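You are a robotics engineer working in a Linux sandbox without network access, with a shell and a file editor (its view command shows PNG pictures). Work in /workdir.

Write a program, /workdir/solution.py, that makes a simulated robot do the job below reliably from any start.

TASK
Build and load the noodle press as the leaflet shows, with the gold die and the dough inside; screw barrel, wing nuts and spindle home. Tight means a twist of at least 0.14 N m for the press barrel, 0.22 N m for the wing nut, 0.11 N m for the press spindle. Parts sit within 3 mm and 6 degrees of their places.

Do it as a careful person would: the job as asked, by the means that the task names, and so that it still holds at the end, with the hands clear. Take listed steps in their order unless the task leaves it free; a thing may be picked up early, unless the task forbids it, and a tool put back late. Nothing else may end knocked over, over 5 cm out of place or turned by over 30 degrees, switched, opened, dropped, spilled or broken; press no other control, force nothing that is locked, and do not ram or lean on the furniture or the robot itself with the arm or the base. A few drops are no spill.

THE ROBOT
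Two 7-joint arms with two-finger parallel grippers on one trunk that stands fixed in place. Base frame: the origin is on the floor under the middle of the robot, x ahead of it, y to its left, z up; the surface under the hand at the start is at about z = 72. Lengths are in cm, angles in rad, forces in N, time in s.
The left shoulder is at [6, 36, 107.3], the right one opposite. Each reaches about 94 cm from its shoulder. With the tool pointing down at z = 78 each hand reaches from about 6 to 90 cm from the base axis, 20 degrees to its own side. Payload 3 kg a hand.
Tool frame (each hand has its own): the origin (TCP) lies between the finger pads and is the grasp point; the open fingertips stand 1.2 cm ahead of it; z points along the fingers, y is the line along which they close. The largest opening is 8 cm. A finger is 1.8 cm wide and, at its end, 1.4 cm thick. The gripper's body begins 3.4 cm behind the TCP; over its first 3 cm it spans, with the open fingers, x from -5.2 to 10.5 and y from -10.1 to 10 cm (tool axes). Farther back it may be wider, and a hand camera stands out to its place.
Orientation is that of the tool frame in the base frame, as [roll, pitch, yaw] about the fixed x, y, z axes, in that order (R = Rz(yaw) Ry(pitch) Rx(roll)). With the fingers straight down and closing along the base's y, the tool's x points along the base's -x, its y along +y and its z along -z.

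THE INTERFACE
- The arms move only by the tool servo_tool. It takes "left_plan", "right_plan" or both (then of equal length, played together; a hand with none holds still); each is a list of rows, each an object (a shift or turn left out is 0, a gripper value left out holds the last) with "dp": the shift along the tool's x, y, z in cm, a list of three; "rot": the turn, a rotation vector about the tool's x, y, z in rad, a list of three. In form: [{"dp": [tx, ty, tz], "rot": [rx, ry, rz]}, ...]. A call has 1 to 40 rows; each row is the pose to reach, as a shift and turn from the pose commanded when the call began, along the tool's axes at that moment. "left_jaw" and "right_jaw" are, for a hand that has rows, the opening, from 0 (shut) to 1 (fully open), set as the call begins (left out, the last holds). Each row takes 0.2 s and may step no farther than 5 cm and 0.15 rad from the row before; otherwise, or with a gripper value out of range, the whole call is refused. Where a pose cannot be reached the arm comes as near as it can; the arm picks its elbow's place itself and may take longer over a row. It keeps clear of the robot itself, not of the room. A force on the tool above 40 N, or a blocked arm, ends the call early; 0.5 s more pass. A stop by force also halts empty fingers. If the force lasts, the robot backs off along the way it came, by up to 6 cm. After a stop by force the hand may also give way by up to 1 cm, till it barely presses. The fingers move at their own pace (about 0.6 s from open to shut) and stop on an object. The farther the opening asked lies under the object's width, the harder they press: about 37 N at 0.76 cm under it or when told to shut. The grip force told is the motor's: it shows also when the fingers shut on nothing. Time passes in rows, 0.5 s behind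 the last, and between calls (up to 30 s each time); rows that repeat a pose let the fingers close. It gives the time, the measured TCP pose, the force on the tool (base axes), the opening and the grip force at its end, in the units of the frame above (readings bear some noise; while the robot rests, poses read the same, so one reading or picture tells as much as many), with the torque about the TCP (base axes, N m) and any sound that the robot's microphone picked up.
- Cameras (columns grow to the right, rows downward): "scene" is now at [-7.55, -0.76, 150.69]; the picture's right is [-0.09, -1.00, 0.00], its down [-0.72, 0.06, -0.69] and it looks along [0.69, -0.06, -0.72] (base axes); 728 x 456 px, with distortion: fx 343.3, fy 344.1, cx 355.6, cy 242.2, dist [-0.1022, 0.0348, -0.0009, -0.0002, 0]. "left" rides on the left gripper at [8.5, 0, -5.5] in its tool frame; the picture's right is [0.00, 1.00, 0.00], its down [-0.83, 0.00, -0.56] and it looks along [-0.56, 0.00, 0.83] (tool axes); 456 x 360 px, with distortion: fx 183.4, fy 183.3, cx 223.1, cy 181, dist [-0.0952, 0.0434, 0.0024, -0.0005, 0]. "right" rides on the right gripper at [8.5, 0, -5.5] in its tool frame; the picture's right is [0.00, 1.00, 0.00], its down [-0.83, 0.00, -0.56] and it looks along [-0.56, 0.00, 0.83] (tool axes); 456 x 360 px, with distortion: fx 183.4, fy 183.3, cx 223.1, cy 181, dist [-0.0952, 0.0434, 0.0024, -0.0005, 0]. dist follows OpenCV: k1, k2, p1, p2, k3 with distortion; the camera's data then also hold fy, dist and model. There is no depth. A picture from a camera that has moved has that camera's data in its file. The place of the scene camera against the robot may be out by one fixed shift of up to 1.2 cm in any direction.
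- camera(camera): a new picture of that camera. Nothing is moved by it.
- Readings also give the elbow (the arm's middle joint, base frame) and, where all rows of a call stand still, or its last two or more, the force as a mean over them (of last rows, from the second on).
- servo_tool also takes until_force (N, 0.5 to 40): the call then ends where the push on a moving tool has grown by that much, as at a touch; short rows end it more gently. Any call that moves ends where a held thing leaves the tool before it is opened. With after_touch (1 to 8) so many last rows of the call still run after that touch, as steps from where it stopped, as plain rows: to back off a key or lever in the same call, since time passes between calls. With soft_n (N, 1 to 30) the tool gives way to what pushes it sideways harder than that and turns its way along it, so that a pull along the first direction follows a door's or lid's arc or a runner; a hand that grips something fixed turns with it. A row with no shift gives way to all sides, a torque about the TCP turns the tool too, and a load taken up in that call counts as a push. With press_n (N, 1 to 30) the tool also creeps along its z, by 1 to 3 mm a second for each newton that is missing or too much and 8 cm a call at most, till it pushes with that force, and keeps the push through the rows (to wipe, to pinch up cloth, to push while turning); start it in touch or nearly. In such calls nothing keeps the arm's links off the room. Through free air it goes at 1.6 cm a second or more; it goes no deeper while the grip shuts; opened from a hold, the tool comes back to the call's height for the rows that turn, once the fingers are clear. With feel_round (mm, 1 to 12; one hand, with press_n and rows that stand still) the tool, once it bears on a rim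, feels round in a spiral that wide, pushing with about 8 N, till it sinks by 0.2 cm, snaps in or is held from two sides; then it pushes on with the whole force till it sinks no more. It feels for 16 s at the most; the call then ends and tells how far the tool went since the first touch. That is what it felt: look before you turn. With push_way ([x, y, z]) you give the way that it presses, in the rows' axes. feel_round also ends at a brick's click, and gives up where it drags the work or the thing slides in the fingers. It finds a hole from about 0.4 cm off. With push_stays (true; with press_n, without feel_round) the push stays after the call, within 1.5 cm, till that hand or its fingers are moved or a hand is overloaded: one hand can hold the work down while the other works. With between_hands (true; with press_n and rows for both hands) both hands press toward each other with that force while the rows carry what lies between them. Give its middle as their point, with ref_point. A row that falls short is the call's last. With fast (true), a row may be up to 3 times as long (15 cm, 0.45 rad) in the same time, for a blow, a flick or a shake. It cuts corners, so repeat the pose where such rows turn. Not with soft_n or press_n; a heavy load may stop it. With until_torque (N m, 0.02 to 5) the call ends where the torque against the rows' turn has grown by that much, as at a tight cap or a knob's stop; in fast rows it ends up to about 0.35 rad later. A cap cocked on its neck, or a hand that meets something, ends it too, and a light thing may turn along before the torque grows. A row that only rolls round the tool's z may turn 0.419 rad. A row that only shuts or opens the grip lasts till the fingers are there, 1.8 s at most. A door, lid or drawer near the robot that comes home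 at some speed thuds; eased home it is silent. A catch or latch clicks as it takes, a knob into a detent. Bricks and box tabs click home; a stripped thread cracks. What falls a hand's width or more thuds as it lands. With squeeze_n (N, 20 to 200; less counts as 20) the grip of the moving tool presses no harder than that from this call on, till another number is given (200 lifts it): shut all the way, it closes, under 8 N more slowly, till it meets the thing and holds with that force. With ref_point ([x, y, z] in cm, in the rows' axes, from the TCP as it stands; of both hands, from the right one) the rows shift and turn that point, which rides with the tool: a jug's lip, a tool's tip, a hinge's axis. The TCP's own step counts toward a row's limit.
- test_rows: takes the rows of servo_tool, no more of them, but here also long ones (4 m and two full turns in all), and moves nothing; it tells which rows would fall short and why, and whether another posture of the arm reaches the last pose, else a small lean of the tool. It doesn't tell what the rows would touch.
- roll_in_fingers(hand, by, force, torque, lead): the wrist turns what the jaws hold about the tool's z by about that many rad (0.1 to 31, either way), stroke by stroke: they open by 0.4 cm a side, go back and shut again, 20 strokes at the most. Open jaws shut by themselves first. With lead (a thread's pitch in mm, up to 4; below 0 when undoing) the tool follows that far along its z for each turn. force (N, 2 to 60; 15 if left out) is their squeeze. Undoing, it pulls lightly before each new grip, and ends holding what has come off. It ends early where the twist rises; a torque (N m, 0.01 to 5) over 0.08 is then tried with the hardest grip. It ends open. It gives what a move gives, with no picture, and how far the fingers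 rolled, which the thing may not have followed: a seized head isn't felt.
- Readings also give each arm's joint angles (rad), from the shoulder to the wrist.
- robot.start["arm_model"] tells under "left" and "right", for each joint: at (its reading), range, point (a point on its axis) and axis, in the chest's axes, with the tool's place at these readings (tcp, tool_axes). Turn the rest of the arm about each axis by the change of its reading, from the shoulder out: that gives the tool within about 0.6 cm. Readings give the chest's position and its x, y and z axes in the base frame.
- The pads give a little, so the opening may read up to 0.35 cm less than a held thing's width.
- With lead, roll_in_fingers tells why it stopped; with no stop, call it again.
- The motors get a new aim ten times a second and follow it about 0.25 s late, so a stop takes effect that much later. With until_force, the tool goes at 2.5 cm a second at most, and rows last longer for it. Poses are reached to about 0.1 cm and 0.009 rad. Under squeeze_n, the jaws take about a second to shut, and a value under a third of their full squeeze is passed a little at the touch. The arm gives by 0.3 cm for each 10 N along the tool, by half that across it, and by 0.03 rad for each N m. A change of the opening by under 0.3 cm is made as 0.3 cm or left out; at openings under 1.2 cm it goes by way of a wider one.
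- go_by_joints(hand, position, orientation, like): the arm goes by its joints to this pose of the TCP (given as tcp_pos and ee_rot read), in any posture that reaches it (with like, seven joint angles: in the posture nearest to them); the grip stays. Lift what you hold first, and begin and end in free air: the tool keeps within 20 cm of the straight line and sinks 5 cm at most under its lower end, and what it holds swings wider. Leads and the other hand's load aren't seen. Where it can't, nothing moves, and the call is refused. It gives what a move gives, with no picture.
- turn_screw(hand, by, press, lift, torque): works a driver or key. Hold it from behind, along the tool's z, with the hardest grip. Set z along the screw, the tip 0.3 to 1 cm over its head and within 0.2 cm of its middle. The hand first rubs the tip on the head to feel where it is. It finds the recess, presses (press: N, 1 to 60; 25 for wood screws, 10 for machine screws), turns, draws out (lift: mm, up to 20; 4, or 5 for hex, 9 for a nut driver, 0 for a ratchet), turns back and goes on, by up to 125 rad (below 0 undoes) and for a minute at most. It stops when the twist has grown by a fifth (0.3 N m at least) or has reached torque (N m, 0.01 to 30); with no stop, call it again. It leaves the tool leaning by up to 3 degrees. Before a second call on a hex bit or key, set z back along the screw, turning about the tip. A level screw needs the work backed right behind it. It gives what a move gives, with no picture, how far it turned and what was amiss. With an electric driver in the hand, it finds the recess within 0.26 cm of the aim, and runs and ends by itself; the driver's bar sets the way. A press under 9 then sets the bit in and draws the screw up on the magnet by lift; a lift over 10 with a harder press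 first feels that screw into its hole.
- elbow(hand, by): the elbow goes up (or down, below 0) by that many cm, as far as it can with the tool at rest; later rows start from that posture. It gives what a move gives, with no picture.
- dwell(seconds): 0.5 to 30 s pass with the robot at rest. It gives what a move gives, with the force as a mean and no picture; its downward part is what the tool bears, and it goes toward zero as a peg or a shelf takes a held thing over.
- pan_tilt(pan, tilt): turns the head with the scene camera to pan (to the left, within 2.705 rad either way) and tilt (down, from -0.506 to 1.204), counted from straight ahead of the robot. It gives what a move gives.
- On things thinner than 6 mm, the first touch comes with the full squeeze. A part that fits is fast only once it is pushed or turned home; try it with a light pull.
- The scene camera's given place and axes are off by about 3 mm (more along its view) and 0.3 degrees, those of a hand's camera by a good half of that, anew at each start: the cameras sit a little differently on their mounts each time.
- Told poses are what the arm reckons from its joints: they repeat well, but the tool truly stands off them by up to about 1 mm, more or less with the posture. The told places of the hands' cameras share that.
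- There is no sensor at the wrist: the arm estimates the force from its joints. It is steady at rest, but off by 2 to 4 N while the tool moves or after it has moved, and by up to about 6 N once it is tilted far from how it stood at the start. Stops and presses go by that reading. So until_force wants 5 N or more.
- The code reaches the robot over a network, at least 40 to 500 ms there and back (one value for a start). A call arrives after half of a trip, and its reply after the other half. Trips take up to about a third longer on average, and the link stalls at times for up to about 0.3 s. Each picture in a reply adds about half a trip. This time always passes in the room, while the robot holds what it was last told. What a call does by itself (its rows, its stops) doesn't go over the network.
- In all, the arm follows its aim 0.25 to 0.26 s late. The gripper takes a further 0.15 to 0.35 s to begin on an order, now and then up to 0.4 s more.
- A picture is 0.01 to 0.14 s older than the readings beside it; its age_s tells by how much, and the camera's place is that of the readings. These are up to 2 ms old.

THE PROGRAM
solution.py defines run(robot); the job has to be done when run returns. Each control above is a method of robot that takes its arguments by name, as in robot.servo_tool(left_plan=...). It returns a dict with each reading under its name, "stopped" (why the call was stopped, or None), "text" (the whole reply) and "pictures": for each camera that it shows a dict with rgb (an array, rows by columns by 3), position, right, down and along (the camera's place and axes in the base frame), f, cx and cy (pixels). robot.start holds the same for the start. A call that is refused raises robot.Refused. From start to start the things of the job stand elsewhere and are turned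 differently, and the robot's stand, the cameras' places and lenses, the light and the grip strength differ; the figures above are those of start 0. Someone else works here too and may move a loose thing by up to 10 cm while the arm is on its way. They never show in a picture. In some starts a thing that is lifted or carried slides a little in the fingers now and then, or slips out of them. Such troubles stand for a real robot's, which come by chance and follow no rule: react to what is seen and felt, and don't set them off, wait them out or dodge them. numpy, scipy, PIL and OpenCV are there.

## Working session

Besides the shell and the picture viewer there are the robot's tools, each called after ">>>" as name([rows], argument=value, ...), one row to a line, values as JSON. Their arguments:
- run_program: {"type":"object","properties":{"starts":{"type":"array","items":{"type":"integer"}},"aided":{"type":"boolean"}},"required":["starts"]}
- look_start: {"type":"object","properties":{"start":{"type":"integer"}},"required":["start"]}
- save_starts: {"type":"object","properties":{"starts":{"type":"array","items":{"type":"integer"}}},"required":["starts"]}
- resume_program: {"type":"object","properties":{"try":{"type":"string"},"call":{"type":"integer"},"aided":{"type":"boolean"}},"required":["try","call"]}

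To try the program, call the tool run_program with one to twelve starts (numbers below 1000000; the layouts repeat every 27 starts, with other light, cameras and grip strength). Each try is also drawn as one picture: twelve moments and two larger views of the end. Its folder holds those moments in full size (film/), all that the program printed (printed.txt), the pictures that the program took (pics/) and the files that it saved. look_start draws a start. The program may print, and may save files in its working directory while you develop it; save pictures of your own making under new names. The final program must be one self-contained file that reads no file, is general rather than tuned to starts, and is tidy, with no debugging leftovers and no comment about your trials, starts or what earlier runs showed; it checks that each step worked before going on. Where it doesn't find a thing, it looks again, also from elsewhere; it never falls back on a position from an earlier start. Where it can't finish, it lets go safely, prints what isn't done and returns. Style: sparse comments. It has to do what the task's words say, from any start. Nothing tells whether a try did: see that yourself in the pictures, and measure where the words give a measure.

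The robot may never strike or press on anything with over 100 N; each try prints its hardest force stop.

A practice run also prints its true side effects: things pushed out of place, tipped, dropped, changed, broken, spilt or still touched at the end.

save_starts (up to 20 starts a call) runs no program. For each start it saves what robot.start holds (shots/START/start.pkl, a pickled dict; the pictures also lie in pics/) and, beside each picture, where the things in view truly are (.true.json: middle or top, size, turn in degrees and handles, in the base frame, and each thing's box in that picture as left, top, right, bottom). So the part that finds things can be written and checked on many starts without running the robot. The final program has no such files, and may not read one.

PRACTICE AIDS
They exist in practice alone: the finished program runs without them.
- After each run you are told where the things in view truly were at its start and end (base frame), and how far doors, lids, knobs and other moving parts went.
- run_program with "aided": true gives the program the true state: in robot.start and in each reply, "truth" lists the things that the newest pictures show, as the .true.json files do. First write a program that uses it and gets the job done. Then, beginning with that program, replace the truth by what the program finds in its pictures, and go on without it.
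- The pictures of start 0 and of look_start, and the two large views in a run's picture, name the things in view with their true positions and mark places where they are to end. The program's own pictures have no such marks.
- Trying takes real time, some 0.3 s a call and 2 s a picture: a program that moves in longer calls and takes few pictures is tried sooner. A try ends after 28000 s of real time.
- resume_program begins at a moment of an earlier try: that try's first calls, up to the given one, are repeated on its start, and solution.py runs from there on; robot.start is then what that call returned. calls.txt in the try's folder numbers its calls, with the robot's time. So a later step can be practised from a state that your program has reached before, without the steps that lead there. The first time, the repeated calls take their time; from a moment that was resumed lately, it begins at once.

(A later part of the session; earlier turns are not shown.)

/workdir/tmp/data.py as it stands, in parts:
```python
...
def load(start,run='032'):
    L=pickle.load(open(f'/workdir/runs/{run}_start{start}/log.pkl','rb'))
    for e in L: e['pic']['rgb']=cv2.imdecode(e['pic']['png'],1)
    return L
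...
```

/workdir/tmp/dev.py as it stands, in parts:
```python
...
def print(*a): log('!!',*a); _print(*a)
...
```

```bash
cd /workdir; for s in 10 14 15 16; do echo == $s;  grep '^D' runs/037_start$s/log.txt | awk '{printf "%s:%s,%s>%s,%s|", $2,$8,$9,$13,$14} END {print ""}'; done; grep -h "grip dough" runs/*/log.txt | cut -c1-90 | head -50; ls runs/037_start18/film
```

```text
== 10
2.95:3.00,0.1>3.00,0.0|2.95:3.00,0.2>3.00,0.1|2.95:3.00,0.0>3.00,0.0|2.90:2.92,0.6>2.92,0.6|2.90:2.86,0.2>2.86,0.0|2.90:2.86,0.0>2.86,0.1|2.86:2.86,0.0>2.86,0.0|2.86:2.86,0.1>2.86,0.0|2.86:2.86,0.0>2.86,0.0|2.83:2.88,0.0>2.88,0.0|2.83:2.88,0.1>2.88,0.0|2.83:2.88,0.1>2.88,0.1|2.95:2.98,0.0>2.98,0.1|2.95:2.98,0.0>2.98,0.1|2.95:2.98,0.1>2.98,0.0|2.90:2.88,0.0>2.88,0.0|2.90:2.88,0.0>2.88,0.0|2.90:2.88,0.0>2.88,0.0|2.86:2.88,0.1>2.88,0.1|2.86:2.88,0.2>2.88,0.1|2.86:2.88,0.0>2.88,0.0|2.83:2.80,0.8>2.80,0.1|2.83:2.82,0.5>2.82,0.3|2.83:2.82,0.0>2.82,0.1|2.86:2.82,0.1>2.82,0.0|2.86:2.82,0.3>2.82,0.0|2.86:2.82,0.0>2.82,0.1|2.83:2.82,0.1>2.82,0.0|2.83:2.82,0.0>2.82,0.2|2.83:2.82,0.0>2.82,0.2|2.80:2.82,0.1>2.82,0.0|2.80:2.82,0.0>2.82,0.0|2.80:2.82,0.2>2.82,0.0|2.86:2.82,0.1>2.82,0.2|2.86:2.84,0.1>2.84,0.0|2.86:2.84,0.1>2.84,0.0|2.83:2.84,0.0>2.84,0.0|2.83:2.84,0.1>2.84,0.0|2.83:2.84,0.0>2.84,0.0|2.80:2.84,0.0>2.84,0.0|2.80:2.84,0.0>2.84,0.1|2.80:2.84,0.1>2.84,0.1|2.86:2.84,0.1>2.84,0.1|2.86:2.84,0.1>2.84,0.0|2.86:2.84,0.0>2.84,0.1|2.83:2.84,0.1>2.84,0.1|2.83:2.84,0.0>2.84,0.1|2.83:2.84,0.0>2.84,0.1|2.80:2.84,0.1>2.84,0.0|2.80:2.84,0.2>2.84,0.0|2.80:2.84,0.1>2.84,0.1|2.78:2.78,0.7>2.76,0.8|2.78:2.76,0.9>2.76,0.3|2.78:2.80,0.9>2.80,0.9|2.74:2.76,1.5>2.76,0.7|2.74:2.58,2.3>2.86,0.0|2.74:2.78,1.8>2.80,1.7|2.78:2.80,0.2>2.80,0.0|2.78:2.80,0.5>2.80,0.0|2.78:2.80,0.1>2.80,0.1|2.74:2.80,3.1>2.80,2.3|2.74:2.80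,2.7>2.80,2.3|2.74:2.78,2.0>2.80,2.3|2.78:2.80,0.1>2.80,0.5|2.78:2.82,0.1>2.82,0.1|2.78:2.82,0.0>2.82,0.0|2.74:2.80,1.6>2.80,2.0|2.74:2.80,2.7>2.80,2.7|2.74:2.78,2.2>2.80,2.4|
== 14
2.95:2.99,0.2>2.99,0.1|2.95:2.99,0.1>2.99,0.0|2.95:2.99,0.1>2.99,0.0|2.90:2.89,0.8>2.89,0.8|2.90:2.91,0.1>2.91,0.6|2.90:2.91,0.7>2.91,0.8|2.86:2.86,1.1>2.86,0.8|2.86:2.86,0.7>2.86,0.3|2.86:2.81,0.0>2.81,0.1|2.83:2.81,0.1>2.81,0.0|2.83:2.81,0.0>2.81,0.1|2.83:2.81,0.1>2.81,0.0|2.95:2.91,0.0>2.91,0.2|2.95:2.91,0.0>2.91,0.0|2.95:2.91,0.1>2.91,0.0|2.90:2.91,0.0>2.91,0.1|2.90:2.91,0.0>2.91,0.0|2.90:2.91,0.1>2.91,0.0|2.86:2.81,0.1>2.81,0.0|2.86:2.81,0.0>2.81,0.1|2.86:2.81,0.1>2.81,0.0|2.83:2.81,0.0>2.81,0.0|2.83:2.81,0.0>2.81,0.1|2.83:2.81,0.1>2.81,0.2|2.86:2.81,0.0>2.81,0.0|2.86:2.81,0.1>2.81,0.0|2.86:2.83,0.0>2.83,0.0|2.83:2.83,0.0>2.83,0.0|2.83:2.83,0.0>2.83,0.1|2.83:2.83,0.0>2.83,0.0|2.80:2.83,0.1>2.83,0.0|2.80:2.83,0.0>2.83,0.2|2.80:2.83,0.0>2.83,0.1|2.86:2.83,0.0>2.83,0.0|2.86:2.83,0.1>2.83,0.0|2.86:2.83,0.0>2.83,0.1|2.83:2.83,0.1>2.83,0.1|2.83:2.83,0.1>2.83,0.1|2.83:2.81,0.0>2.81,0.0|2.80:2.81,0.1>2.81,0.0|2.80:2.81,0.0>2.81,0.0|2.80:2.81,0.0>2.81,0.1|2.86:2.81,0.0>2.81,0.1|2.86:2.81,0.1>2.81,0.1|2.86:2.81,0.0>2.81,0.0|2.83:2.81,0.1>2.81,0.1|2.83:2.81,0.1>2.81,0.0|2.83:2.81,0.1>2.81,0.0|2.80:2.81,0.0>2.81,0.1|2.80:2.81,0.0>2.81,0.1|2.80:2.81,0.0>2.81,0.0|2.78:2.81,0.1>2.81,0.1|2.78:2.81,0.0>2.81,0.0|2.78:2.81,0.0>2.81,0.0|2.74:2.73,0.8>2.73,0.4|2.74:2.76,0.6>2.76,0.7|2.74:2.83,0.0>2.83,0.0|2.78:2.76,0.3>2.76,0.2|2.78:2.76,0.1>2.76,0.1|2.78:2.76,0.1>2.76,0.1|2.74:2.76,0.1>2.76,0.0|2.74:2.76,0.0>2.76,0.0|2.74:2.76,0.0>2.76,0.1|2.78:2.76,0.1>2.76,0.1|2.78:2.76,0.0>2.76,0.0|2.78:2.76,0.0>2.76,0.1|2.74:2.76,0.0>2.76,0.0|2.74:2.76,0.1>2.76,0.1|2.74:2.76,0.0>2.76,0.1|
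== 15
2.95:2.99,0.0>2.99,0.0|2.95:2.99,0.0>2.99,0.0|2.95:2.99,0.0>2.99,0.1|2.90:2.92,0.5>2.92,0.4|2.90:2.86,0.0>2.86,0.1|2.90:2.86,0.1>2.86,0.0|2.86:2.86,0.0>2.86,0.1|2.86:2.86,0.0>2.86,0.0|2.86:2.86,0.1>2.86,0.0|2.83:2.86,0.0>2.86,0.1|2.83:2.86,0.1>2.86,0.0|2.83:2.86,0.0>2.86,0.0|2.95:2.96,0.1>2.96,0.0|2.95:2.96,0.0>2.96,0.0|2.95:2.96,0.0>2.96,0.0|2.90:2.86,0.1>2.86,0.0|2.90:2.86,0.1>2.86,0.0|2.90:2.86,0.0>2.86,0.2|2.86:2.86,0.1>2.86,0.0|2.86:2.86,0.1>2.86,0.0|2.86:2.86,0.1>2.86,0.0|2.83:2.86,0.0>2.86,0.0|2.83:2.86,0.1>2.86,0.1|2.83:2.86,0.1>2.86,0.0|2.86:2.86,0.1>2.86,0.0|2.86:2.86,0.1>2.86,0.0|2.86:2.86,0.0>2.86,0.1|2.83:2.86,0.0>2.86,0.1|2.83:2.86,0.0>2.86,0.0|2.83:2.86,0.1>2.86,0.1|2.80:2.79,0.2>2.79,0.2|2.80:2.79,0.2>2.79,0.1|2.80:2.82,0.1>2.82,0.7|2.86:2.82,0.1>2.82,0.2|2.86:2.86,0.4>2.86,0.7|2.86:2.86,0.0>2.86,0.0|2.83:2.86,0.0>2.86,0.1|2.83:2.86,0.0>2.86,0.1|2.83:2.86,0.0>2.86,0.1|2.80:2.86,0.1>2.86,0.2|2.80:2.86,0.1>2.86,0.1|2.80:2.86,0.0>2.86,0.2|2.86:2.86,0.0>2.86,0.1|2.86:2.86,0.0>2.86,0.0|2.86:2.86,0.2>2.86,0.0|2.83:2.86,0.1>2.86,0.2|2.83:2.86,0.0>2.86,0.0|2.83:2.86,0.1>2.86,0.1|2.80:2.86,0.1>2.86,0.1|2.80:2.86,0.1>2.86,0.0|2.80:2.86,0.0>2.86,0.1|2.78:2.75,0.8>2.75,0.1|2.78:2.79,0.5>2.79,0.3|2.78:2.79,0.6>2.79,0.4|2.74:2.72,1.0>2.72,0.3|2.74:2.75,1.0>2.75,0.2|2.74:2.58,1.2>2.58,1.2|2.78:2.82,0.0>2.82,0.6|2.78:2.82,0.1>2.82,0.1|2.78:2.58,1.4>2.89,0.1|2.74:2.72,1.0>2.72,0.8|2.74:2.75,0.4>2.75,0.3|2.74:2.72,0.0>2.72,0.6|2.78:2.72,0.0>2.72,0.0|2.78:2.72,0.0>2.72,0.0|2.78:2.72,0.2>2.72,0.0|2.74:2.75,0.0>2.75,0.1|2.74:2.75,0.0>2.75,0.1|2.74:2.75,0.1>2.75,0.0|
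== 16
2.95:2.93,0.6>2.93,1.1|2.95:2.93,0.6>2.93,1.3|2.95:2.93,0.0>2.93,0.3|2.90:2.93,0.1>2.93,0.0|2.90:2.93,0.1>2.93,0.0|2.90:2.93,0.2>2.93,0.1|2.86:2.85,0.8>2.85,0.4|2.86:2.89,0.1>2.89,0.1|2.86:2.89,0.2>2.89,0.1|2.83:2.89,0.0>2.89,0.1|2.83:2.89,0.0>2.89,0.1|2.83:2.89,0.0>2.89,0.1|2.95:2.93,0.1>2.93,0.0|2.95:2.93,0.0>2.93,0.1|2.95:2.93,0.0>2.93,0.1|2.90:2.93,0.0>2.93,0.0|2.90:2.93,0.1>2.93,0.0|2.90:2.93,0.0>2.93,0.0|2.86:2.81,0.1>2.81,0.0|2.86:2.81,0.0>2.81,0.1|2.86:2.81,0.0>2.81,0.0|2.83:2.81,0.0>2.81,0.0|2.83:2.81,0.0>2.81,0.0|2.83:2.81,0.1>2.81,0.1|2.86:2.81,0.0>2.81,0.1|2.86:2.81,0.1>2.81,0.1|2.86:2.85,0.0>2.85,0.1|2.83:2.85,0.0>2.85,0.0|2.83:2.85,0.1>2.85,0.0|2.83:2.85,0.0>2.85,0.0|2.80:2.85,0.0>2.85,0.1|2.80:2.85,0.1>2.85,0.0|2.80:2.85,0.0>2.85,0.1|2.86:2.85,0.1>2.85,0.0|2.86:2.85,0.0>2.85,0.0|2.86:2.81,0.0>2.81,0.1|2.83:2.81,0.1>2.81,0.1|2.83:2.81,0.1>2.81,0.0|2.83:2.81,0.0>2.81,0.0|2.80:2.81,0.0>2.81,0.1|2.80:2.77,0.7>2.77,0.0|2.80:2.77,0.3>2.77,0.0|2.86:2.89,0.0>2.89,0.1|2.86:2.89,0.0>2.89,0.1|2.86:2.89,0.1>2.89,0.1|2.83:2.89,0.0>2.89,0.1|2.83:2.89,0.1>2.89,0.0|2.83:2.81,0.0>2.81,0.1|2.80:2.89,0.0>2.89,0.1|2.80:2.77,0.5>2.77,0.0|2.80:2.77,0.3>2.77,0.3|2.78:2.77,0.0>2.77,0.1|2.78:2.77,0.1>2.77,0.0|2.78:2.89,0.1>2.89,0.2|2.74:2.77,0.0>2.77,0.0|2.74:2.77,1.2>2.77,0.7|2.74:2.89,0.0>2.89,0.0|2.78:2.89,0.1>2.89,0.0|2.78:2.77,0.5>2.77,0.5|2.78:2.77,0.1>2.77,0.2|2.74:2.77,0.1>2.77,0.1|2.74:2.77,0.0>2.77,0.1|2.74:2.89,0.1>2.89,0.0|2.78:2.81,0.0>2.81,0.0|2.78:2.81,0.1>2.81,0.1|2.78:2.81,0.1>2.81,0.0|2.74:2.74,0.5>2.74,1.0|2.74:2.74,0.4>2.74,0.9|2.74:2.77,1.2>2.77,0.7|
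 400 #176 v36 grip dough 2.65 1.40 [-0.01 -0.01  0.01]
 264 #137 v27 grip dough 2.78 1.00 [0.02 0.03 0.04]
 269 #114 v25 grip dough 2.96 0.10 [-0.05 -0.08 -0.02]
 291 #128 v30 grip dough 2.61 2.10 [-0.01  0.02  0.  ]
 338 #141 v27 grip dough 2.81 1.00 [-0.05 -0.04  0.03]
 331 #161 v39 grip dough 2.68 1.40 [-0.01 -0.02  0.03]
 380 #166 v32 grip dough 2.65 1.70 [ 0.03 -0.05  0.07]
 331 #150 v27 grip dough 2.62 2.20 [-0.02 -0.03  0.03]
 333 #153 v29 grip dough 2.66 2.50 [-0.11 -0.04  0.02]
 361 #180 v43 grip dough 2.81 1.00 [ 0.04  0.03 -0.02]
 380 #194 v46 grip dough 2.69 1.60 [-0.01 -0.02 -0.05]
 359 #191 v40 grip dough 2.66 1.70 [-0.07  0.03 -0.03]
 594 #312 v61 grip dough 2.18 12.00 [ 0.03 -0.03  0.07]
 610 #326 v66 grip dough 2.82 0.00 [ 0.04 -0.01 -0.04]
 626 #340 v71 grip dough 2.75 0.00 [0.02 0.06 0.04]
 684 #372 v84 grip dough 2.79 0.00 [-0.07  0.03  0.02]
 700 #386 v89 grip dough 2.79 0.00 [0.01 0.1  0.03]
 753 #418 v102 grip dough 2.82 0.10 [-0.01  0.05  0.01]
 769 #432 v107 grip dough 2.79 0.10 [-0.05  0.06 -0.06]
 451 #172 v38 grip dough 2.81 1.50 [ 0.08 -0.02  0.11]
00_0s.png
01_18s.png
02_42s.png
03_60s.png
04_76s.png
05_98s.png
06_115s.png
07_145s.png
08_170s.png
09_200s.png
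10_248s.png
11_286s.png
```

View /workdir/runs/037_start18/film.png

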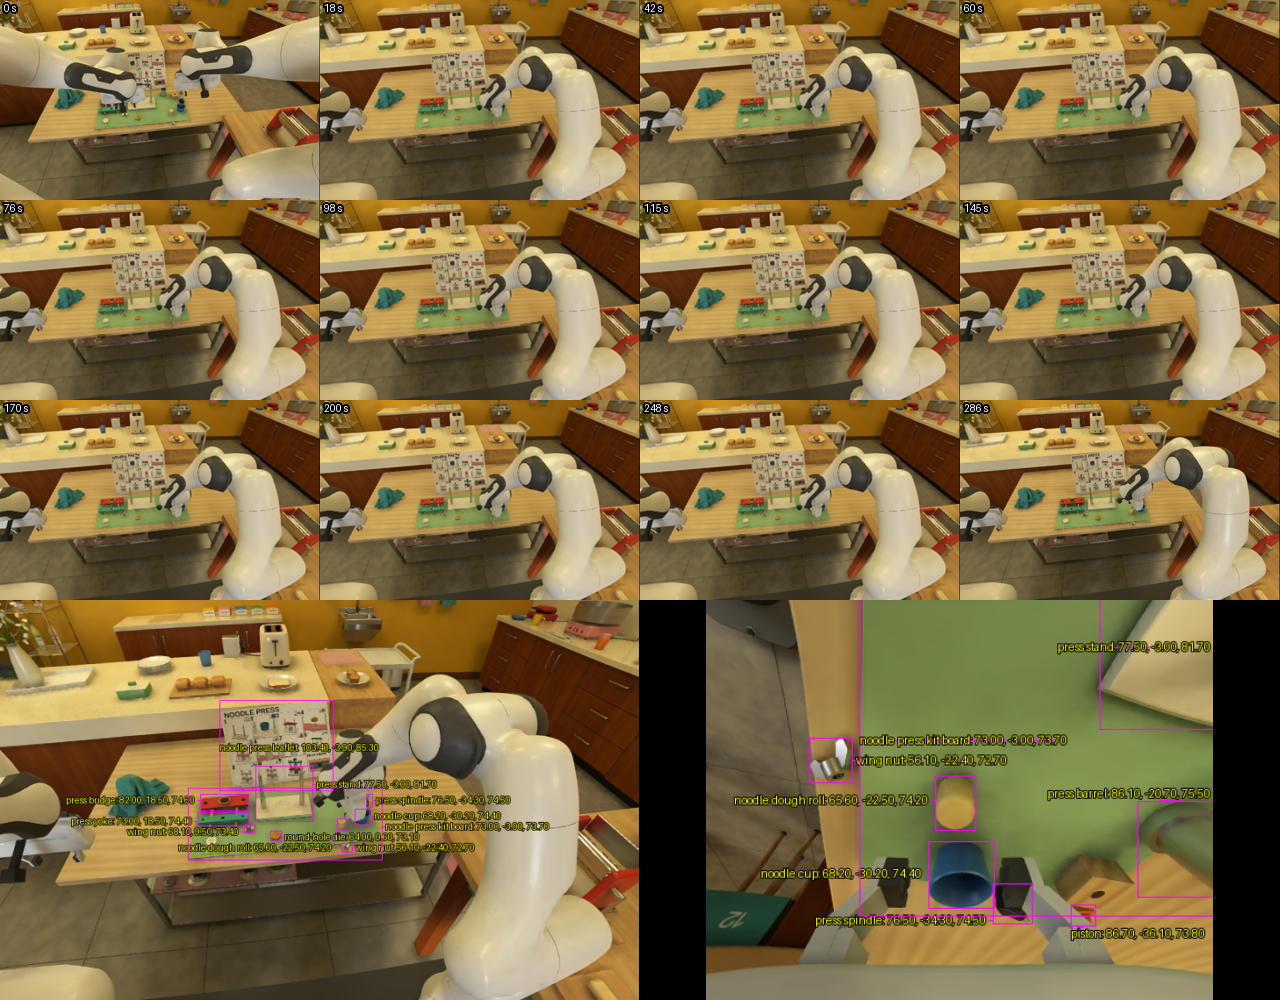

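```bash
cd /workdir; cat tmp/dev.py | head -70; python3 - <<'E'
import pickle,numpy as np,json,glob
fin={4:(106,110),10:(176,-174),14:(-74,-65),15:(165,157),16:(104,110),18:(-33,-24)}
for s in fin:
    R=pickle.load(open(f'runs/037_start{s}/readings.pkl','rb'))
    r=R[len(R)//2]
    if s==4: print(r)
for f in glob.glob('shots/4/pics/*scene.true.json')+glob.glob('shots/10/pics/*scene.true.json'):
    for t in json.load(open(f)):
        if 'dough' in t['name']: print(t)
E
```

```text
# ---- development only
import pickle, time, traceback
NAMES={'press bridge':'bridge','round-hole die':'die','ribbon die':'ribbon die','noodle cup':'cup','noodle dough roll':'dough','piston':'piston','press yoke':'yoke','press barrel':'barrel','wing nut':'nut','press spindle':'spindle','press stand':'stand','noodle press kit board':'board'}
_print=print
_LOG=open('log.txt','w')
def log(*a): _print(*a,file=_LOG,flush=True)
def print(*a): log('!!',*a); _print(*a)
DEV=dict(log=[],truth=[],cell=None,calls=0)
np.set_printoptions(precision=2,suppress=True,linewidth=200)
def tl(r):
    T=r.get('truth') or []
    return T['things'] if isinstance(T,dict) else T
class Spy:
    def __init__(s,robot): s._r=robot; s.start=robot.start; s.Refused=robot.Refused
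    def __getattr__(s,n):
        f=getattr(s._r,n)
        def g(**k):
            DEV['calls']+=1
            r=f(**k)
            if n!='camera':
                hs=[h for h in SIDES if h+'_plan' in k or k.get('hand')==h]
                DEV.setdefault('readings',[]).append(dict(call=DEV['calls'],name=n,time=r['time'],stopped=r.get('stopped'),opts={a:(len(b) if a.endswith('_plan') else b) for a,b in k.items()},hand=hs[0] if hs else None,
                    **({a:r[hs[0]+'_'+a] for a in ('tcp_pos','ee_rot','joint angles','elbow','contact_force','ft_torque','opening','grasp_force')} if hs else {})))
            if n=='camera': DEV['last']=r
            elif r.get('stopped') and 'as much as was asked' not in r['stopped']: log('   > stop:',r['stopped'][:200])
            elif 'out of reach' in r.get('text',''): log('   >',[x[:200] for x in r['text'].split('\n') if 'out of reach' in x])
            if 'heard' in r.get('text',''): log('   >',[x[:100] for x in r['text'].split('\n') if 'heard' in x])
            return r
        return g
_look=Hand.look
def look(s):
    v=_look(s); L=tl(DEV['last']); p=dict(v.picture); p['png']=cv2.imencode('.png',p.pop('rgb'))[1]
    for t in L:
        DEV['truth']=[o for o in DEV['truth'] if o['name']!=t['name'] or (t['name']=='wing nut' and any(o is q for q in L))]+[t]
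    DEV['log'].append(dict(hand=s.name,pic=p,truth=L,T=s.T,opening=s.opening,call=DEV['calls'],notes=[],lens=s.lens.__dict__,
        world=[(t.kind,t.T.copy()) for t in s.cell.obstacles()],load=s.load and (s.load.kind,s.load.T.copy())))
    return v
Hand.look=look
def note(tag,kind,value,thing=None,*more):
    out='%4d #%d v%d %s %s %.2f'%(DEV['cell'].reply['time'],DEV['calls'],len(DEV['log'])-1,tag,kind,value)
    if thing is not None:
        out+=' %s t%.0f'%(thing.p,np.degrees(np.arccos(np.clip(thing.T[2,2],-1,1))))
        if kind in BARS+('stand',): out+=' y%.1f'%np.degrees(heading(thing.T))
        T=[t for t in DEV['truth'] if NAMES.get(t['name'])==kind]
        if T and tag not in('lower','felt','move'):
            t=min(T,key=lambda t:norm(thing.p-t['centre'])); e=thing.p-t['centre']
            out+=' ERR %s t%d'%(e[:2] if kind=='stand' else e,t.get('tilt',-1))+(' y%d'%t.get('yaw',0) if kind in BARS+('stand','nut','spindle') else '')
        if DEV['log']: DEV['log'][-1]['notes'].append((tag,kind,thing.T.copy()))
    log(out,*[('%.2f'%m if isinstance(m,float) else 'hold%s'%((m.anchor,m.width,m.use),) if isinstance(m,Hold) else m) for m in more])
_init=Cell.__init__
def init(s,robot): _init(s,robot); DEV['cell']=s
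Cell.__init__=init
_run=run
def run(robot):
    try: _run(Spy(robot))
    except Exception: print(traceback.format_exc()[-1500:])
    pickle.dump(DEV['log'],open('log.pkl','wb')); pickle.dump(DEV.get('readings'),open('readings.pkl','wb'))
    _print('end at %d s'%DEV['cell'].reply['time'])
_install=install
def install(cell,kind,stud):
    pack=lambda L:[(t.kind,t.T.copy()) for t in L]
    DEV.setdefault('states',{})[DEV['calls']]=dict(step=(kind,stud),fixed=pack(cell.fixed),built=pack(cell.built),loose=pack(cell.loose),stand=cell.stand.T.copy(),home=cell.home,
        hands={n:(h.parked,dict(h.lens.__dict__)) for n,h in cell.hands.items()})
    pickle.dump(DEV['states'],open('states.pkl','wb'))
    log('== %s at call %d'%(kind,DEV['calls']))
    return _install(cell,kind,stud)
{'call': 107, 'name': 'servo_tool', 'time': 137.9, 'stopped': None, 'opts': {'right_plan': 2, 'right_jaw': 0.3575}, 'hand': 'right', 'tcp_pos': [73.08, -31.56, 75.01], 'ee_rot': [-3.14, 0.0, 1.571], 'joint angles': [0.058, 0.852, 0.009, 1.662, -0.01, 0.63, 1.644], 'elbow': [35.1, -34.19, 121.9], 'contact_force': [0.4, 0.2, -1.0], 'ft_torque': [0.02, 0.09, 0.12], 'opening': 2.82, 'grasp_force': 0.0}Traceback (most recent call last):
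  File "<stdin>", line 9, in <module>
TypeError: string indices must be integers, not 'str'
```

```bash
cd /workdir; python3 - <<'E'
import pickle,numpy as np,json,glob
fin={4:(106,110),10:(176,-174),14:(-74,-65),15:(165,157),16:(104,110),18:(-33,-24)}
for s in fin:
    R=pickle.load(open(f'runs/037_start{s}/readings.pkl','rb'))
    r=R[len(R)//2]; y=np.degrees(r['ee_rot'][2]); print(s,round(y,1),[(round((f-y)%90,1)) for f in fin[s]],r['tcp_pos'])
for f in glob.glob('shots/4/pics/*scene.true.json')+glob.glob('shots/10/pics/*scene.true.json'):
    J=json.load(open(f)); J=J['things'] if isinstance(J,dict) else J
    for t in J:
        if 'dough' in t['name']: print(t)
E
cat tmp/dl.py; grep -l "grip dough" runs/*/log.txt
```

```text
4 90.0 [np.float64(16.0), np.float64(20.0)] [73.08, -31.56, 75.01]
10 135.0 [np.float64(41.0), np.float64(51.0)] [60.63, -10.01, 75.04]
14 90.1 [np.float64(15.9), np.float64(24.9)] [74.05, -31.76, 75.0]
15 105.0 [np.float64(60.0), np.float64(52.0)] [72.11, -20.02, 74.9]
16 135.2 [np.float64(58.8), np.float64(64.8)] [67.94, -16.19, 75.01]
18 104.9 [np.float64(42.1), np.float64(51.1)] [65.5, -22.6, 75.03]
{'name': 'noodle dough roll', 'centre': [73.1, -31.5, 74.2], 'size': [3.0, 2.9, 3.2], 'yaw': 106.0, 'tilt': 0, 'foot_top_z': [72.6, 75.8], 'box': [395, 217, 405, 230]}
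{'name': 'noodle dough roll', 'centre': [60.6, -10.0, 74.2], 'size': [3.0, 2.9, 3.2], 'yaw': 176.0, 'tilt': 0, 'foot_top_z': [72.6, 75.8], 'box': [343, 267, 354, 283]}
exec(open('/workdir/tmp/data.py').read())
np.set_printoptions(precision=2,suppress=True,linewidth=200)
def dload(d):
    L=pickle.load(open(f'/workdir/runs/{d}/log.pkl','rb')); V=[]
    for e in L:
        e['pic']['rgb']=cv2.imdecode(e['pic']['png'],1); lens=Lens(); lens.__dict__.update(e['lens'])
        V.append(View(e['pic'],e['T'],e['opening'],lens)); e['W']=[Thing(*t) for t in e['world']]
    return L,V
def show(d,idx,cols=3,scale=1.0):
    L,V=dload(d); sheet([cv2.resize(V[i].picture['rgb'][::-1,::-1],None,fx=scale,fy=scale,interpolation=cv2.INTER_CUBIC) for i in idx],cols)
runs/035_start11/log.txt
runs/035_start14/log.txt
runs/035_start6/log.txt
runs/035_start9/log.txt
runs/036_start10/log.txt
runs/036_start11/log.txt
runs/036_start16/log.txt
runs/036_start17/log.txt
runs/036_start2/log.txt
runs/036_start33/log.txt
runs/036_start4/log.txt
runs/036_start8/log.txt
```

```bash
cd /workdir; grep -il "dough" runs/0[0-3][0-9]_*/printed.txt | head -20; for d in runs/0[01]*; do echo "$d $(wc -l < $d/printed.txt) $(head -c 150 $d/printed.txt | tr '\n' '|')"; done | cut -c1-220 | head -50
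```

```text
runs/017_start43/printed.txt
runs/018_start43/printed.txt
runs/033_start14/printed.txt
runs/033_start17/printed.txt
runs/033_start6/printed.txt
runs/034_start1/printed.txt
runs/034_start14/printed.txt
runs/034_start16/printed.txt
runs/034_start17/printed.txt
runs/034_start18/printed.txt
runs/034_start22/printed.txt
runs/034_start6/printed.txt
runs/034_start9/printed.txt
runs/035_start6/printed.txt
runs/036_start4/printed.txt
runs/003_start0 52 dict_keys(['stopped', 'text', 'time', 'left_tcp_pos', 'left_ee_rot', 'left_contact_force', 'left_ft_torque', 'left_opening', 'left_grasp_force', 'left
runs/004_start0 28 right go [ 55 -35 104] err [-0.01 -0.07  0.06] [-0.001 -0.004 -0.002] F [-0.1, 0.3, 0.1] open 7.99 None [] t 1.2|left go [ 80  10 106] err [-0.04 -0.0
runs/005_start0 40 left go [ 55  35 104] err [-0.03 -0.03  0.02] [-0.004 -0.002  0.   ] F [1.2, -1.4, 0.8] open 7.99 None [] t 1.6|right go [ 60 -10 104] err [-0.03  0.0
runs/006_start16 23 left go [ 50  30 106] err [-0.04  0.02 -0.09] [-0.004 -0.004  0.   ] F [-0.4, -1.5, -0.6] open 8.02 None [] t 2.1|right go [ 70 -15 100] err [ 0.    0
runs/007_start16 26 r fine 1 e=[-0.01  0.    0.  ] [64.79, -37.9, 75.6] F [-1.5, -0.3, -0.4] T [0.08, -0.43, 0.13] o 8.02 0.1 t 6.4|r jaw [64.77, -37.89, 75.56] F [-1.5, 
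runs/008_start16 47 r fine 3 e=[0.09 0.05 0.23] [62.09, -4.85, 74.93] F [1.9, -7.1, 18.1] T [-0.08, -0.11, 0.27] o 5.97 0.0 t 81.0|   > stops so far: 1, the hardest at 40
runs/009_start16 10 r fine 2 e=[-0.05 -0.02  0.04] [61.95, -4.92, 75.54] F [0.9, 0.1, -0.7] T [-0.07, -0.06, -0.08] o 5.21 0.0 t 79.8|r go e=[-0.03  0.03  0.27] [-0.001  
runs/010_start16 27 r go e=[-0.04 -0.08 -0.14] [ 0.001  0.001 -0.   ] [61.96, -4.94, 75.44] F [-0.6, 1.0, -3.4] T [-0.14, -0.22, -0.07] o 4.1 37.3 t 87.5|  truth l0 press
runs/011_start16 26   truth l6 press bridge [61.8, -5.2, 73.4] -92.0 0|r fine 1 e=[ 0.03 -0.03 -0.04] [59.83, -5.16, 75.96] F [-0.1, 0.9, 1.3] T [-0.05, 0.09, 0.04] o 2.7
runs/012_start16 32   truth al press bridge [61.9, -5.2, 73.4] -92.0 0|r fine 3 e=[-3.08  0.4  -3.84] [72.49, -7.69, 120.3] F [1.4, -0.1, 0.7] T [0.09, 0.0, -0.06] o 0.0 
runs/013_start43 31   truth g noodle cup [64.8, -37.9, 74.4] -3.0 0|r fine 0 e=[-0.04 -0.04 -0.01] [64.76, -37.94, 78.09] F [-0.8, -0.9, -0.6] T [0.07, -0.19, -0.23] o 8.
runs/014_start43 25   truth side press bridge [77.5, -8.0, 80.3] -90.0 1|r jaw [75.52, -8.03, 81.75] F [-1.6, -1.3, -0.6] T [-0.06, -0.13, -0.14] o 1.24 0.0 t 95.4|  trut
runs/015_start43 40 r jaw [77.51, -7.98, 86.01] F [-0.3, -1.3, -0.7] T [0.06, 0.13, -0.02] o 4.96 0.1 t 153.6|r fine 2 e=[ 0.    0.05 -0.01] [77.5, -7.95, 86.0] F [-0.6, 
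runs/016_start43 51 r jaw [77.4, -8.01, 85.72] F [-1.0, -0.5, -1.5] T [0.23, -0.16, 0.05] o 4.98 0.1 t 223.6|r fine 2 e=[-0.02 -0.04  0.  ] [77.58, -8.04, 85.72] F [-0.8,
runs/017_start43 45 r jaw [77.54, -7.84, 85.53] F [-1.2, -0.4, -1.0] T [0.08, -0.16, -0.27] o 6.04 0.1 t 326.7|  truth d0 noodle dough roll [67.9, -16.2, 74.2] 104.0 0|r 
runs/018_start43 63 r jaw [77.54, -7.82, 85.52] F [-1.2, -0.4, -1.1] T [0.09, -0.16, -0.29] o 6.04 0.0 t 326.7|  truth d0 noodle dough roll [67.9, -16.2, 74.2] 104.0 0|r 
runs/019_start43 33 r fine 1 e=[ 0.02  0.04 -0.04] [69.52, -23.06, 76.36] F [-2.5, -1.5, -1.3] T [0.08, -0.14, 0.03] o 3.88 0.1 t 456.9|r go e=[0.14 0.06 0.03] [-0.002 -0
```

```bash
cd /workdir; sed -n 2,30p runs/017_start43/printed.txt | cut -c1-170; echo; sed -n 2,30p runs/018_start43/printed.txt | cut -c1-170; grep -i "dough" runs/036_start4/log.txt | cut -c1-150 | head -40
```

```text
  truth d0 noodle dough roll [67.9, -16.2, 74.2] 104.0 0
r fine 2 e=[ 0.05  0.01 -0.02] [67.95, -16.19, 78.18] F [-0.6, -1.2, -0.7] T [0.13, -0.15, -0.13] o 5.04 0.2 t 335.1
r fine 3 e=[-0.13 -0.04  0.03] [67.77, -16.24, 75.53] F [0.7, -1.4, -0.4] T [0.09, 0.17, -0.07] o 5.04 0.0 t 339.1
r jaw [67.84, -16.21, 75.56] F [-0.1, -1.1, -0.7] T [0.0, 0.13, -0.15] o 4.04 0.1 t 340.9
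r jaw [67.84, -16.21, 75.56] F [-0.2, -1.1, -0.7] T [-0.01, 0.13, -0.15] o 3.14 0.0 t 342.9
r jaw [67.84, -16.21, 75.56] F [-0.2, -1.1, -0.7] T [0.02, 0.13, -0.15] o 4.04 0.1 t 344.8
r jaw [67.84, -16.21, 75.56] F [-0.3, -1.1, -0.8] T [0.01, 0.1, -0.15] o 2.94 0.1 t 346.8
r jaw [67.84, -16.21, 75.56] F [-0.2, -1.1, -0.7] T [0.02, 0.11, -0.14] o 4.04 0.0 t 348.6
r jaw [67.84, -16.21, 75.56] F [-0.2, -1.2, -0.7] T [0.02, 0.11, -0.14] o 2.92 0.0 t 350.6
r jaw [67.84, -16.21, 75.56] F [-0.2, -1.1, -0.7] T [0.01, 0.1, -0.13] o 4.02 0.1 t 352.2
r jaw [67.84, -16.21, 75.56] F [-0.1, -1.1, -0.6] T [0.02, 0.11, -0.15] o 2.64 1.8 t 354.8
r jaw [67.84, -16.21, 75.56] F [-0.2, -1.1, -0.7] T [0.02, 0.09, -0.14] o 4.04 0.1 t 356.6
r jaw [67.84, -16.21, 75.57] F [0.0, -0.9, -0.6] T [0.0, 0.13, -0.14] o 2.74 0.1 t 359.0
  truth d1 noodle dough roll [67.9, -16.3, 74.2] 102.0 0
r  [67.84, -16.26, 96.99] F [-0.3, -0.5, -1.2] T [-0.09, 0.0, -0.16] o 2.68 0.1 t 362.5
   > heard: thud
  truth d2 noodle dough roll [67.9, -16.3, 74.2] 102.0 0
  truth d3 noodle dough roll [67.9, -16.3, 74.2] 102.0 0
r fine 3 e=[-7.06 -5.87 -9.41] [80.27, -5.39, 94.58] F [1.2, -0.6, -1.5] T [0.23, 0.2, -0.08] o 2.68 0.0 t 371.8
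   > right hand out of reach, approached as far as the arm can: row 1 (row 1: the arm is stretched; short by 3.5 cm and 0.0 rad)
  truth d4 noodle dough roll [67.9, -16.3, 74.2] 102.0 0
  truth d4 press barrel [77.6, -7.9, 83.1] -178.0 0
r go e=[ 0.    0.05 -0.02] [0.    0.002 0.   ] [80.27, -5.34, 92.66] F [0.4, -1.1, -0.5] T [0.11, 0.05, -0.01] o 2.68 0.2 t 374.6
  truth d5 noodle dough roll [67.9, -16.3, 74.2] 102.0 0
  truth d5 press barrel [77.6, -7.9, 83.1] -178.0 0
r jaw [80.28, -5.33, 92.67] F [0.5, -1.2, -0.4] T [0.12, 0.05, 0.0] o 4.18 0.1 t 376.6
  truth d6 noodle dough roll [67.9, -16.3, 74.2] 102.0 0
  truth d6 press barrel [77.6, -7.9, 83.1] -178.0 0
  truth p0 piston [74.8, -32.7, 74.1] -163.0 0

  truth d0 noodle dough roll [67.9, -16.2, 74.2] 104.0 0
r fine 3 e=[ 0.04  0.02 -0.06] [67.94, -16.18, 78.14] F [-2.2, -1.2, -0.2] T [0.18, -0.21, -0.13] o 5.04 0.2 t 336.7
r fine 3 e=[-0.02  0.03  0.02] [67.88, -16.17, 75.52] F [0.1, 0.0, -0.6] T [0.13, 0.11, -0.05] o 5.04 0.1 t 339.9
r jaw [67.88, -16.17, 75.52] F [0.1, 0.0, -0.6] T [0.14, 0.12, -0.06] o 4.04 0.2 t 341.8
r jaw [67.88, -16.17, 75.51] F [0.2, -0.1, -0.5] T [0.15, 0.13, -0.06] o 2.56 0.6 t 343.4
   > stopped in row 5 (right hand): the held thing left the tool; the commanded pose is now the measured one
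r jaw [67.89, -16.18, 75.51] F [0.1, -0.1, -0.6] T [0.15, 0.11, -0.06] o 4.0 0.0 t 344.8
r jaw [67.88, -16.17, 75.51] F [0.1, -0.1, -0.5] T [0.17, 0.13, -0.09] o 2.58 1.6 t 347.4
r jaw [67.88, -16.17, 75.51] F [0.1, 0.0, -0.7] T [0.14, 0.12, -0.06] o 3.98 0.0 t 349.0
r jaw [67.89, -16.18, 75.52] F [0.2, -0.1, -0.4] T [0.13, 0.11, -0.09] o 2.5 2.8 t 351.8
r jaw [67.89, -16.18, 75.52] F [0.1, 0.0, -0.6] T [0.13, 0.11, -0.09] o 4.0 0.0 t 353.6
r jaw [67.88, -16.18, 75.53] F [0.1, 0.0, -0.7] T [0.13, 0.11, -0.07] o 1.52 18.4 t 357.3
  truth d1 noodle dough roll [67.9, -16.3, 74.2] 102.0 1
r  [67.86, -16.16, 96.86] F [-0.7, -1.6, -1.4] T [0.28, -0.18, -0.25] o 1.48 17.6 t 360.3
  truth d2 noodle dough roll [67.9, -16.2, 95.5] 102.0 1
  truth d3 noodle dough roll [77.6, -8.0, 88.6] -168.0 1
r fine 3 e=[-0.03 -0.02  0.03] [77.54, -7.85, 89.58] F [0.4, -1.1, -1.3] T [0.17, 0.09, -0.23] o 1.48 17.7 t 367.9
  truth d4 noodle dough roll [77.6, -8.0, 88.2] -168.0 1
  truth d4 press barrel [77.6, -7.9, 83.1] -178.0 0
r go e=[ 0.   -0.04 -0.08] [-0.002 -0.002 -0.011] [77.61, -7.86, 87.26] F [-0.9, -1.4, 0.4] T [0.28, -0.06, -0.05] o 1.48 17.1 t 371.0
  truth d5 noodle dough roll [77.7, -8.0, 85.9] -168.0 1
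  truth d5 press barrel [77.6, -7.9, 83.1] -178.0 0
r jaw [77.6, -7.86, 87.26] F [-0.9, -1.4, 0.7] T [0.27, -0.07, -0.06] o 4.18 0.1 t 373.0
  truth d6 noodle dough roll [77.7, -8.0, 82.8] -168.0 0
  truth d6 press barrel [77.6, -7.9, 83.1] -178.0 0
  truth p0 piston [74.8, -32.7, 74.1] -163.0 0
r fine 1 e=[-0.03 -0.03 -0.01] [74.77, -32.73, 78.09] F [-0.6, -0.6, -1.4] T [0.12, 0.0, -0.24] o 4.98 0.1 t 380.8
r fine 2 e=[-0.02  0.02 -0.02] [74.78, -32.68, 75.68] F [-0.7, 0.6, -1.1] T [0.04, 0.01, 0.01] o 4.98 0.1 t 383.4
r jaw [74.78, -32.7, 75.7] F [-0.6, 0.5, -0.9] T [0.05, 0.01, 0.02] o 1.68 17.8 t 385.8
  18 #18 v7 survey dough 0.92 [ 73.03 -31.57  74.2 ] t0 ERR [-0.07 -0.07  0.  ] t0
 136 #77 v24 again dough 0.93 [ 73.08 -31.59  74.2 ] t0 ERR [-0.02 -0.09  0.  ] t0
 419 #223 v55 again dough 0.90 [ 73.1  -31.58  74.2 ] t0 ERR [ 0.   -0.08  0.  ] t0
== dough at call 304
 584 #306 v60 look dough 0.96 [ 73.04 -31.42  74.2 ] t0 ERR [-0.06  0.08  0.  ] t0
 586 #308 v61 look dough 0.91 [ 73.03 -31.43  74.2 ] t0 ERR [-0.07  0.07  0.  ] t0
 586 #308 v61 both dough 0.93 [ 73.03 -31.43  74.2 ] t0 ERR [-0.07  0.07  0.  ] t0
 586 #308 v61 move dough 0.00 [ 73.03 -31.43  74.2 ] t0 right hold((0, 0, 0), 2.78, 'seat') False
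 594 #312 v61 grip dough 2.18 12.00 [ 0.03 -0.03  0.07]
 596 #314 v62 held dough 0.10 [ 73.01 -31.28  78.55] t0 ERR [-0.09  0.32  4.35] t0 43.06 [0.18 0.   0.06] -0.11
!! dough: the dough slipped out of the fingers
 596 #315 v63 held dough 0.11 [ 73.02 -31.25  78.55] t0 ERR [-0.08  0.35  4.35] t0 42.98 [0.03 0.01 0.  ] -0.09
 599 #318 v64 lost dough 0.95 [ 72.96 -31.64  74.2 ] t0 ERR [-0.14 -0.04  0.  ] t0 [np.float64(0.9537251243205277)]
== dough at call 318
 601 #320 v65 look dough 0.94 [ 72.99 -31.64  74.2 ] t0 ERR [-0.11 -0.04  0.  ] t0
 603 #322 v66 look dough 0.85 [ 72.99 -31.65  74.2 ] t0 ERR [-0.11 -0.05  0.  ] t0
 603 #322 v66 both dough 0.89 [ 72.99 -31.64  74.2 ] t0 ERR [-0.11 -0.04  0.  ] t0
 603 #322 v66 move dough 0.00 [ 72.99 -31.64  74.2 ] t0 right hold((0, 0, 0), 2.78, 'seat') False
 610 #326 v66 grip dough 2.82 0.00 [ 0.04 -0.01 -0.04]
 611 #328 v67 held dough 0.09 [ 73.01 -31.38  78.59] t1 ERR [-0.09  0.22  4.39] t0 43.28 [0.29 0.01 0.08] -0.12
!! dough: the dough slipped out of the fingers
 611 #329 v68 held dough 0.10 [ 73.02 -31.35  78.58] t1 ERR [-0.08  0.25  4.38] t0 43.35 [0.03 0.01 0.01] -0.11
 615 #332 v69 lost dough 0.94 [ 72.95 -31.64  74.2 ] t0 ERR [-0.15 -0.04  0.  ] t0 [np.float64(0.9370928656435239)]
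== dough at call 332
 616 #334 v70 look dough 0.94 [ 72.93 -31.63  74.2 ] t0 ERR [-0.17 -0.03  0.  ] t0
 618 #336 v71 look dough 0.87 [ 72.97 -31.63  74.2 ] t0 ERR [-0.13 -0.03  0.  ] t0
 618 #336 v71 both dough 0.91 [ 72.95 -31.62  74.2 ] t0 ERR [-0.15 -0.02  0.  ] t0
 618 #336 v71 move dough 0.00 [ 72.95 -31.62  74.2 ] t0 right hold((0, 0, 0), 2.78, 'seat') False
 626 #340 v71 grip dough 2.75 0.00 [0.02 0.06 0.04]
 627 #342 v72 held dough 0.09 [ 72.93 -31.39  78.53] t2 ERR [-0.07  0.21  4.33] t0 44.28 [0.28 0.01 0.09] -0.12
!! dough: the dough slipped out of the fingers
 627 #343 v73 held dough 0.10 [ 72.94 -31.43  78.53] t2 ERR [-0.06  0.17  4.33] t0 44.20 [-0.03  0.    0.  ] -0.12
 631 #346 v74 lost dough 0.94 [ 72.83 -31.66  74.2 ] t0 ERR [-0.17 -0.06  0.  ] t0 [np.float64(0.9408191737911996)]
 649 #363 v82 again dough 0.89 [ 72.94 -31.69  74.2 ] t0 ERR [-0.06 -0.09  0.  ] t0
== dough at call 363
 674 #366 v83 look dough 0.95 [ 72.86 -31.62  74.2 ] t0 ERR [-0.14 -0.02  0.  ] t0
 676 #368 v84 look dough 0.86 [ 72.88 -31.65  74.2 ] t0 ERR [-0.12 -0.05  0.  ] t0
 676 #368 v84 both dough 0.90 [ 72.87 -31.64  74.2 ] t0 ERR [-0.13 -0.04  0.  ] t0
 676 #368 v84 move dough 0.00 [ 72.87 -31.64  74.2 ] t0 right hold((0, 0, 0), 2.78, 'seat') False
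 684 #372 v84 grip dough 2.79 0.00 [-0.07  0.03  0.02]
```

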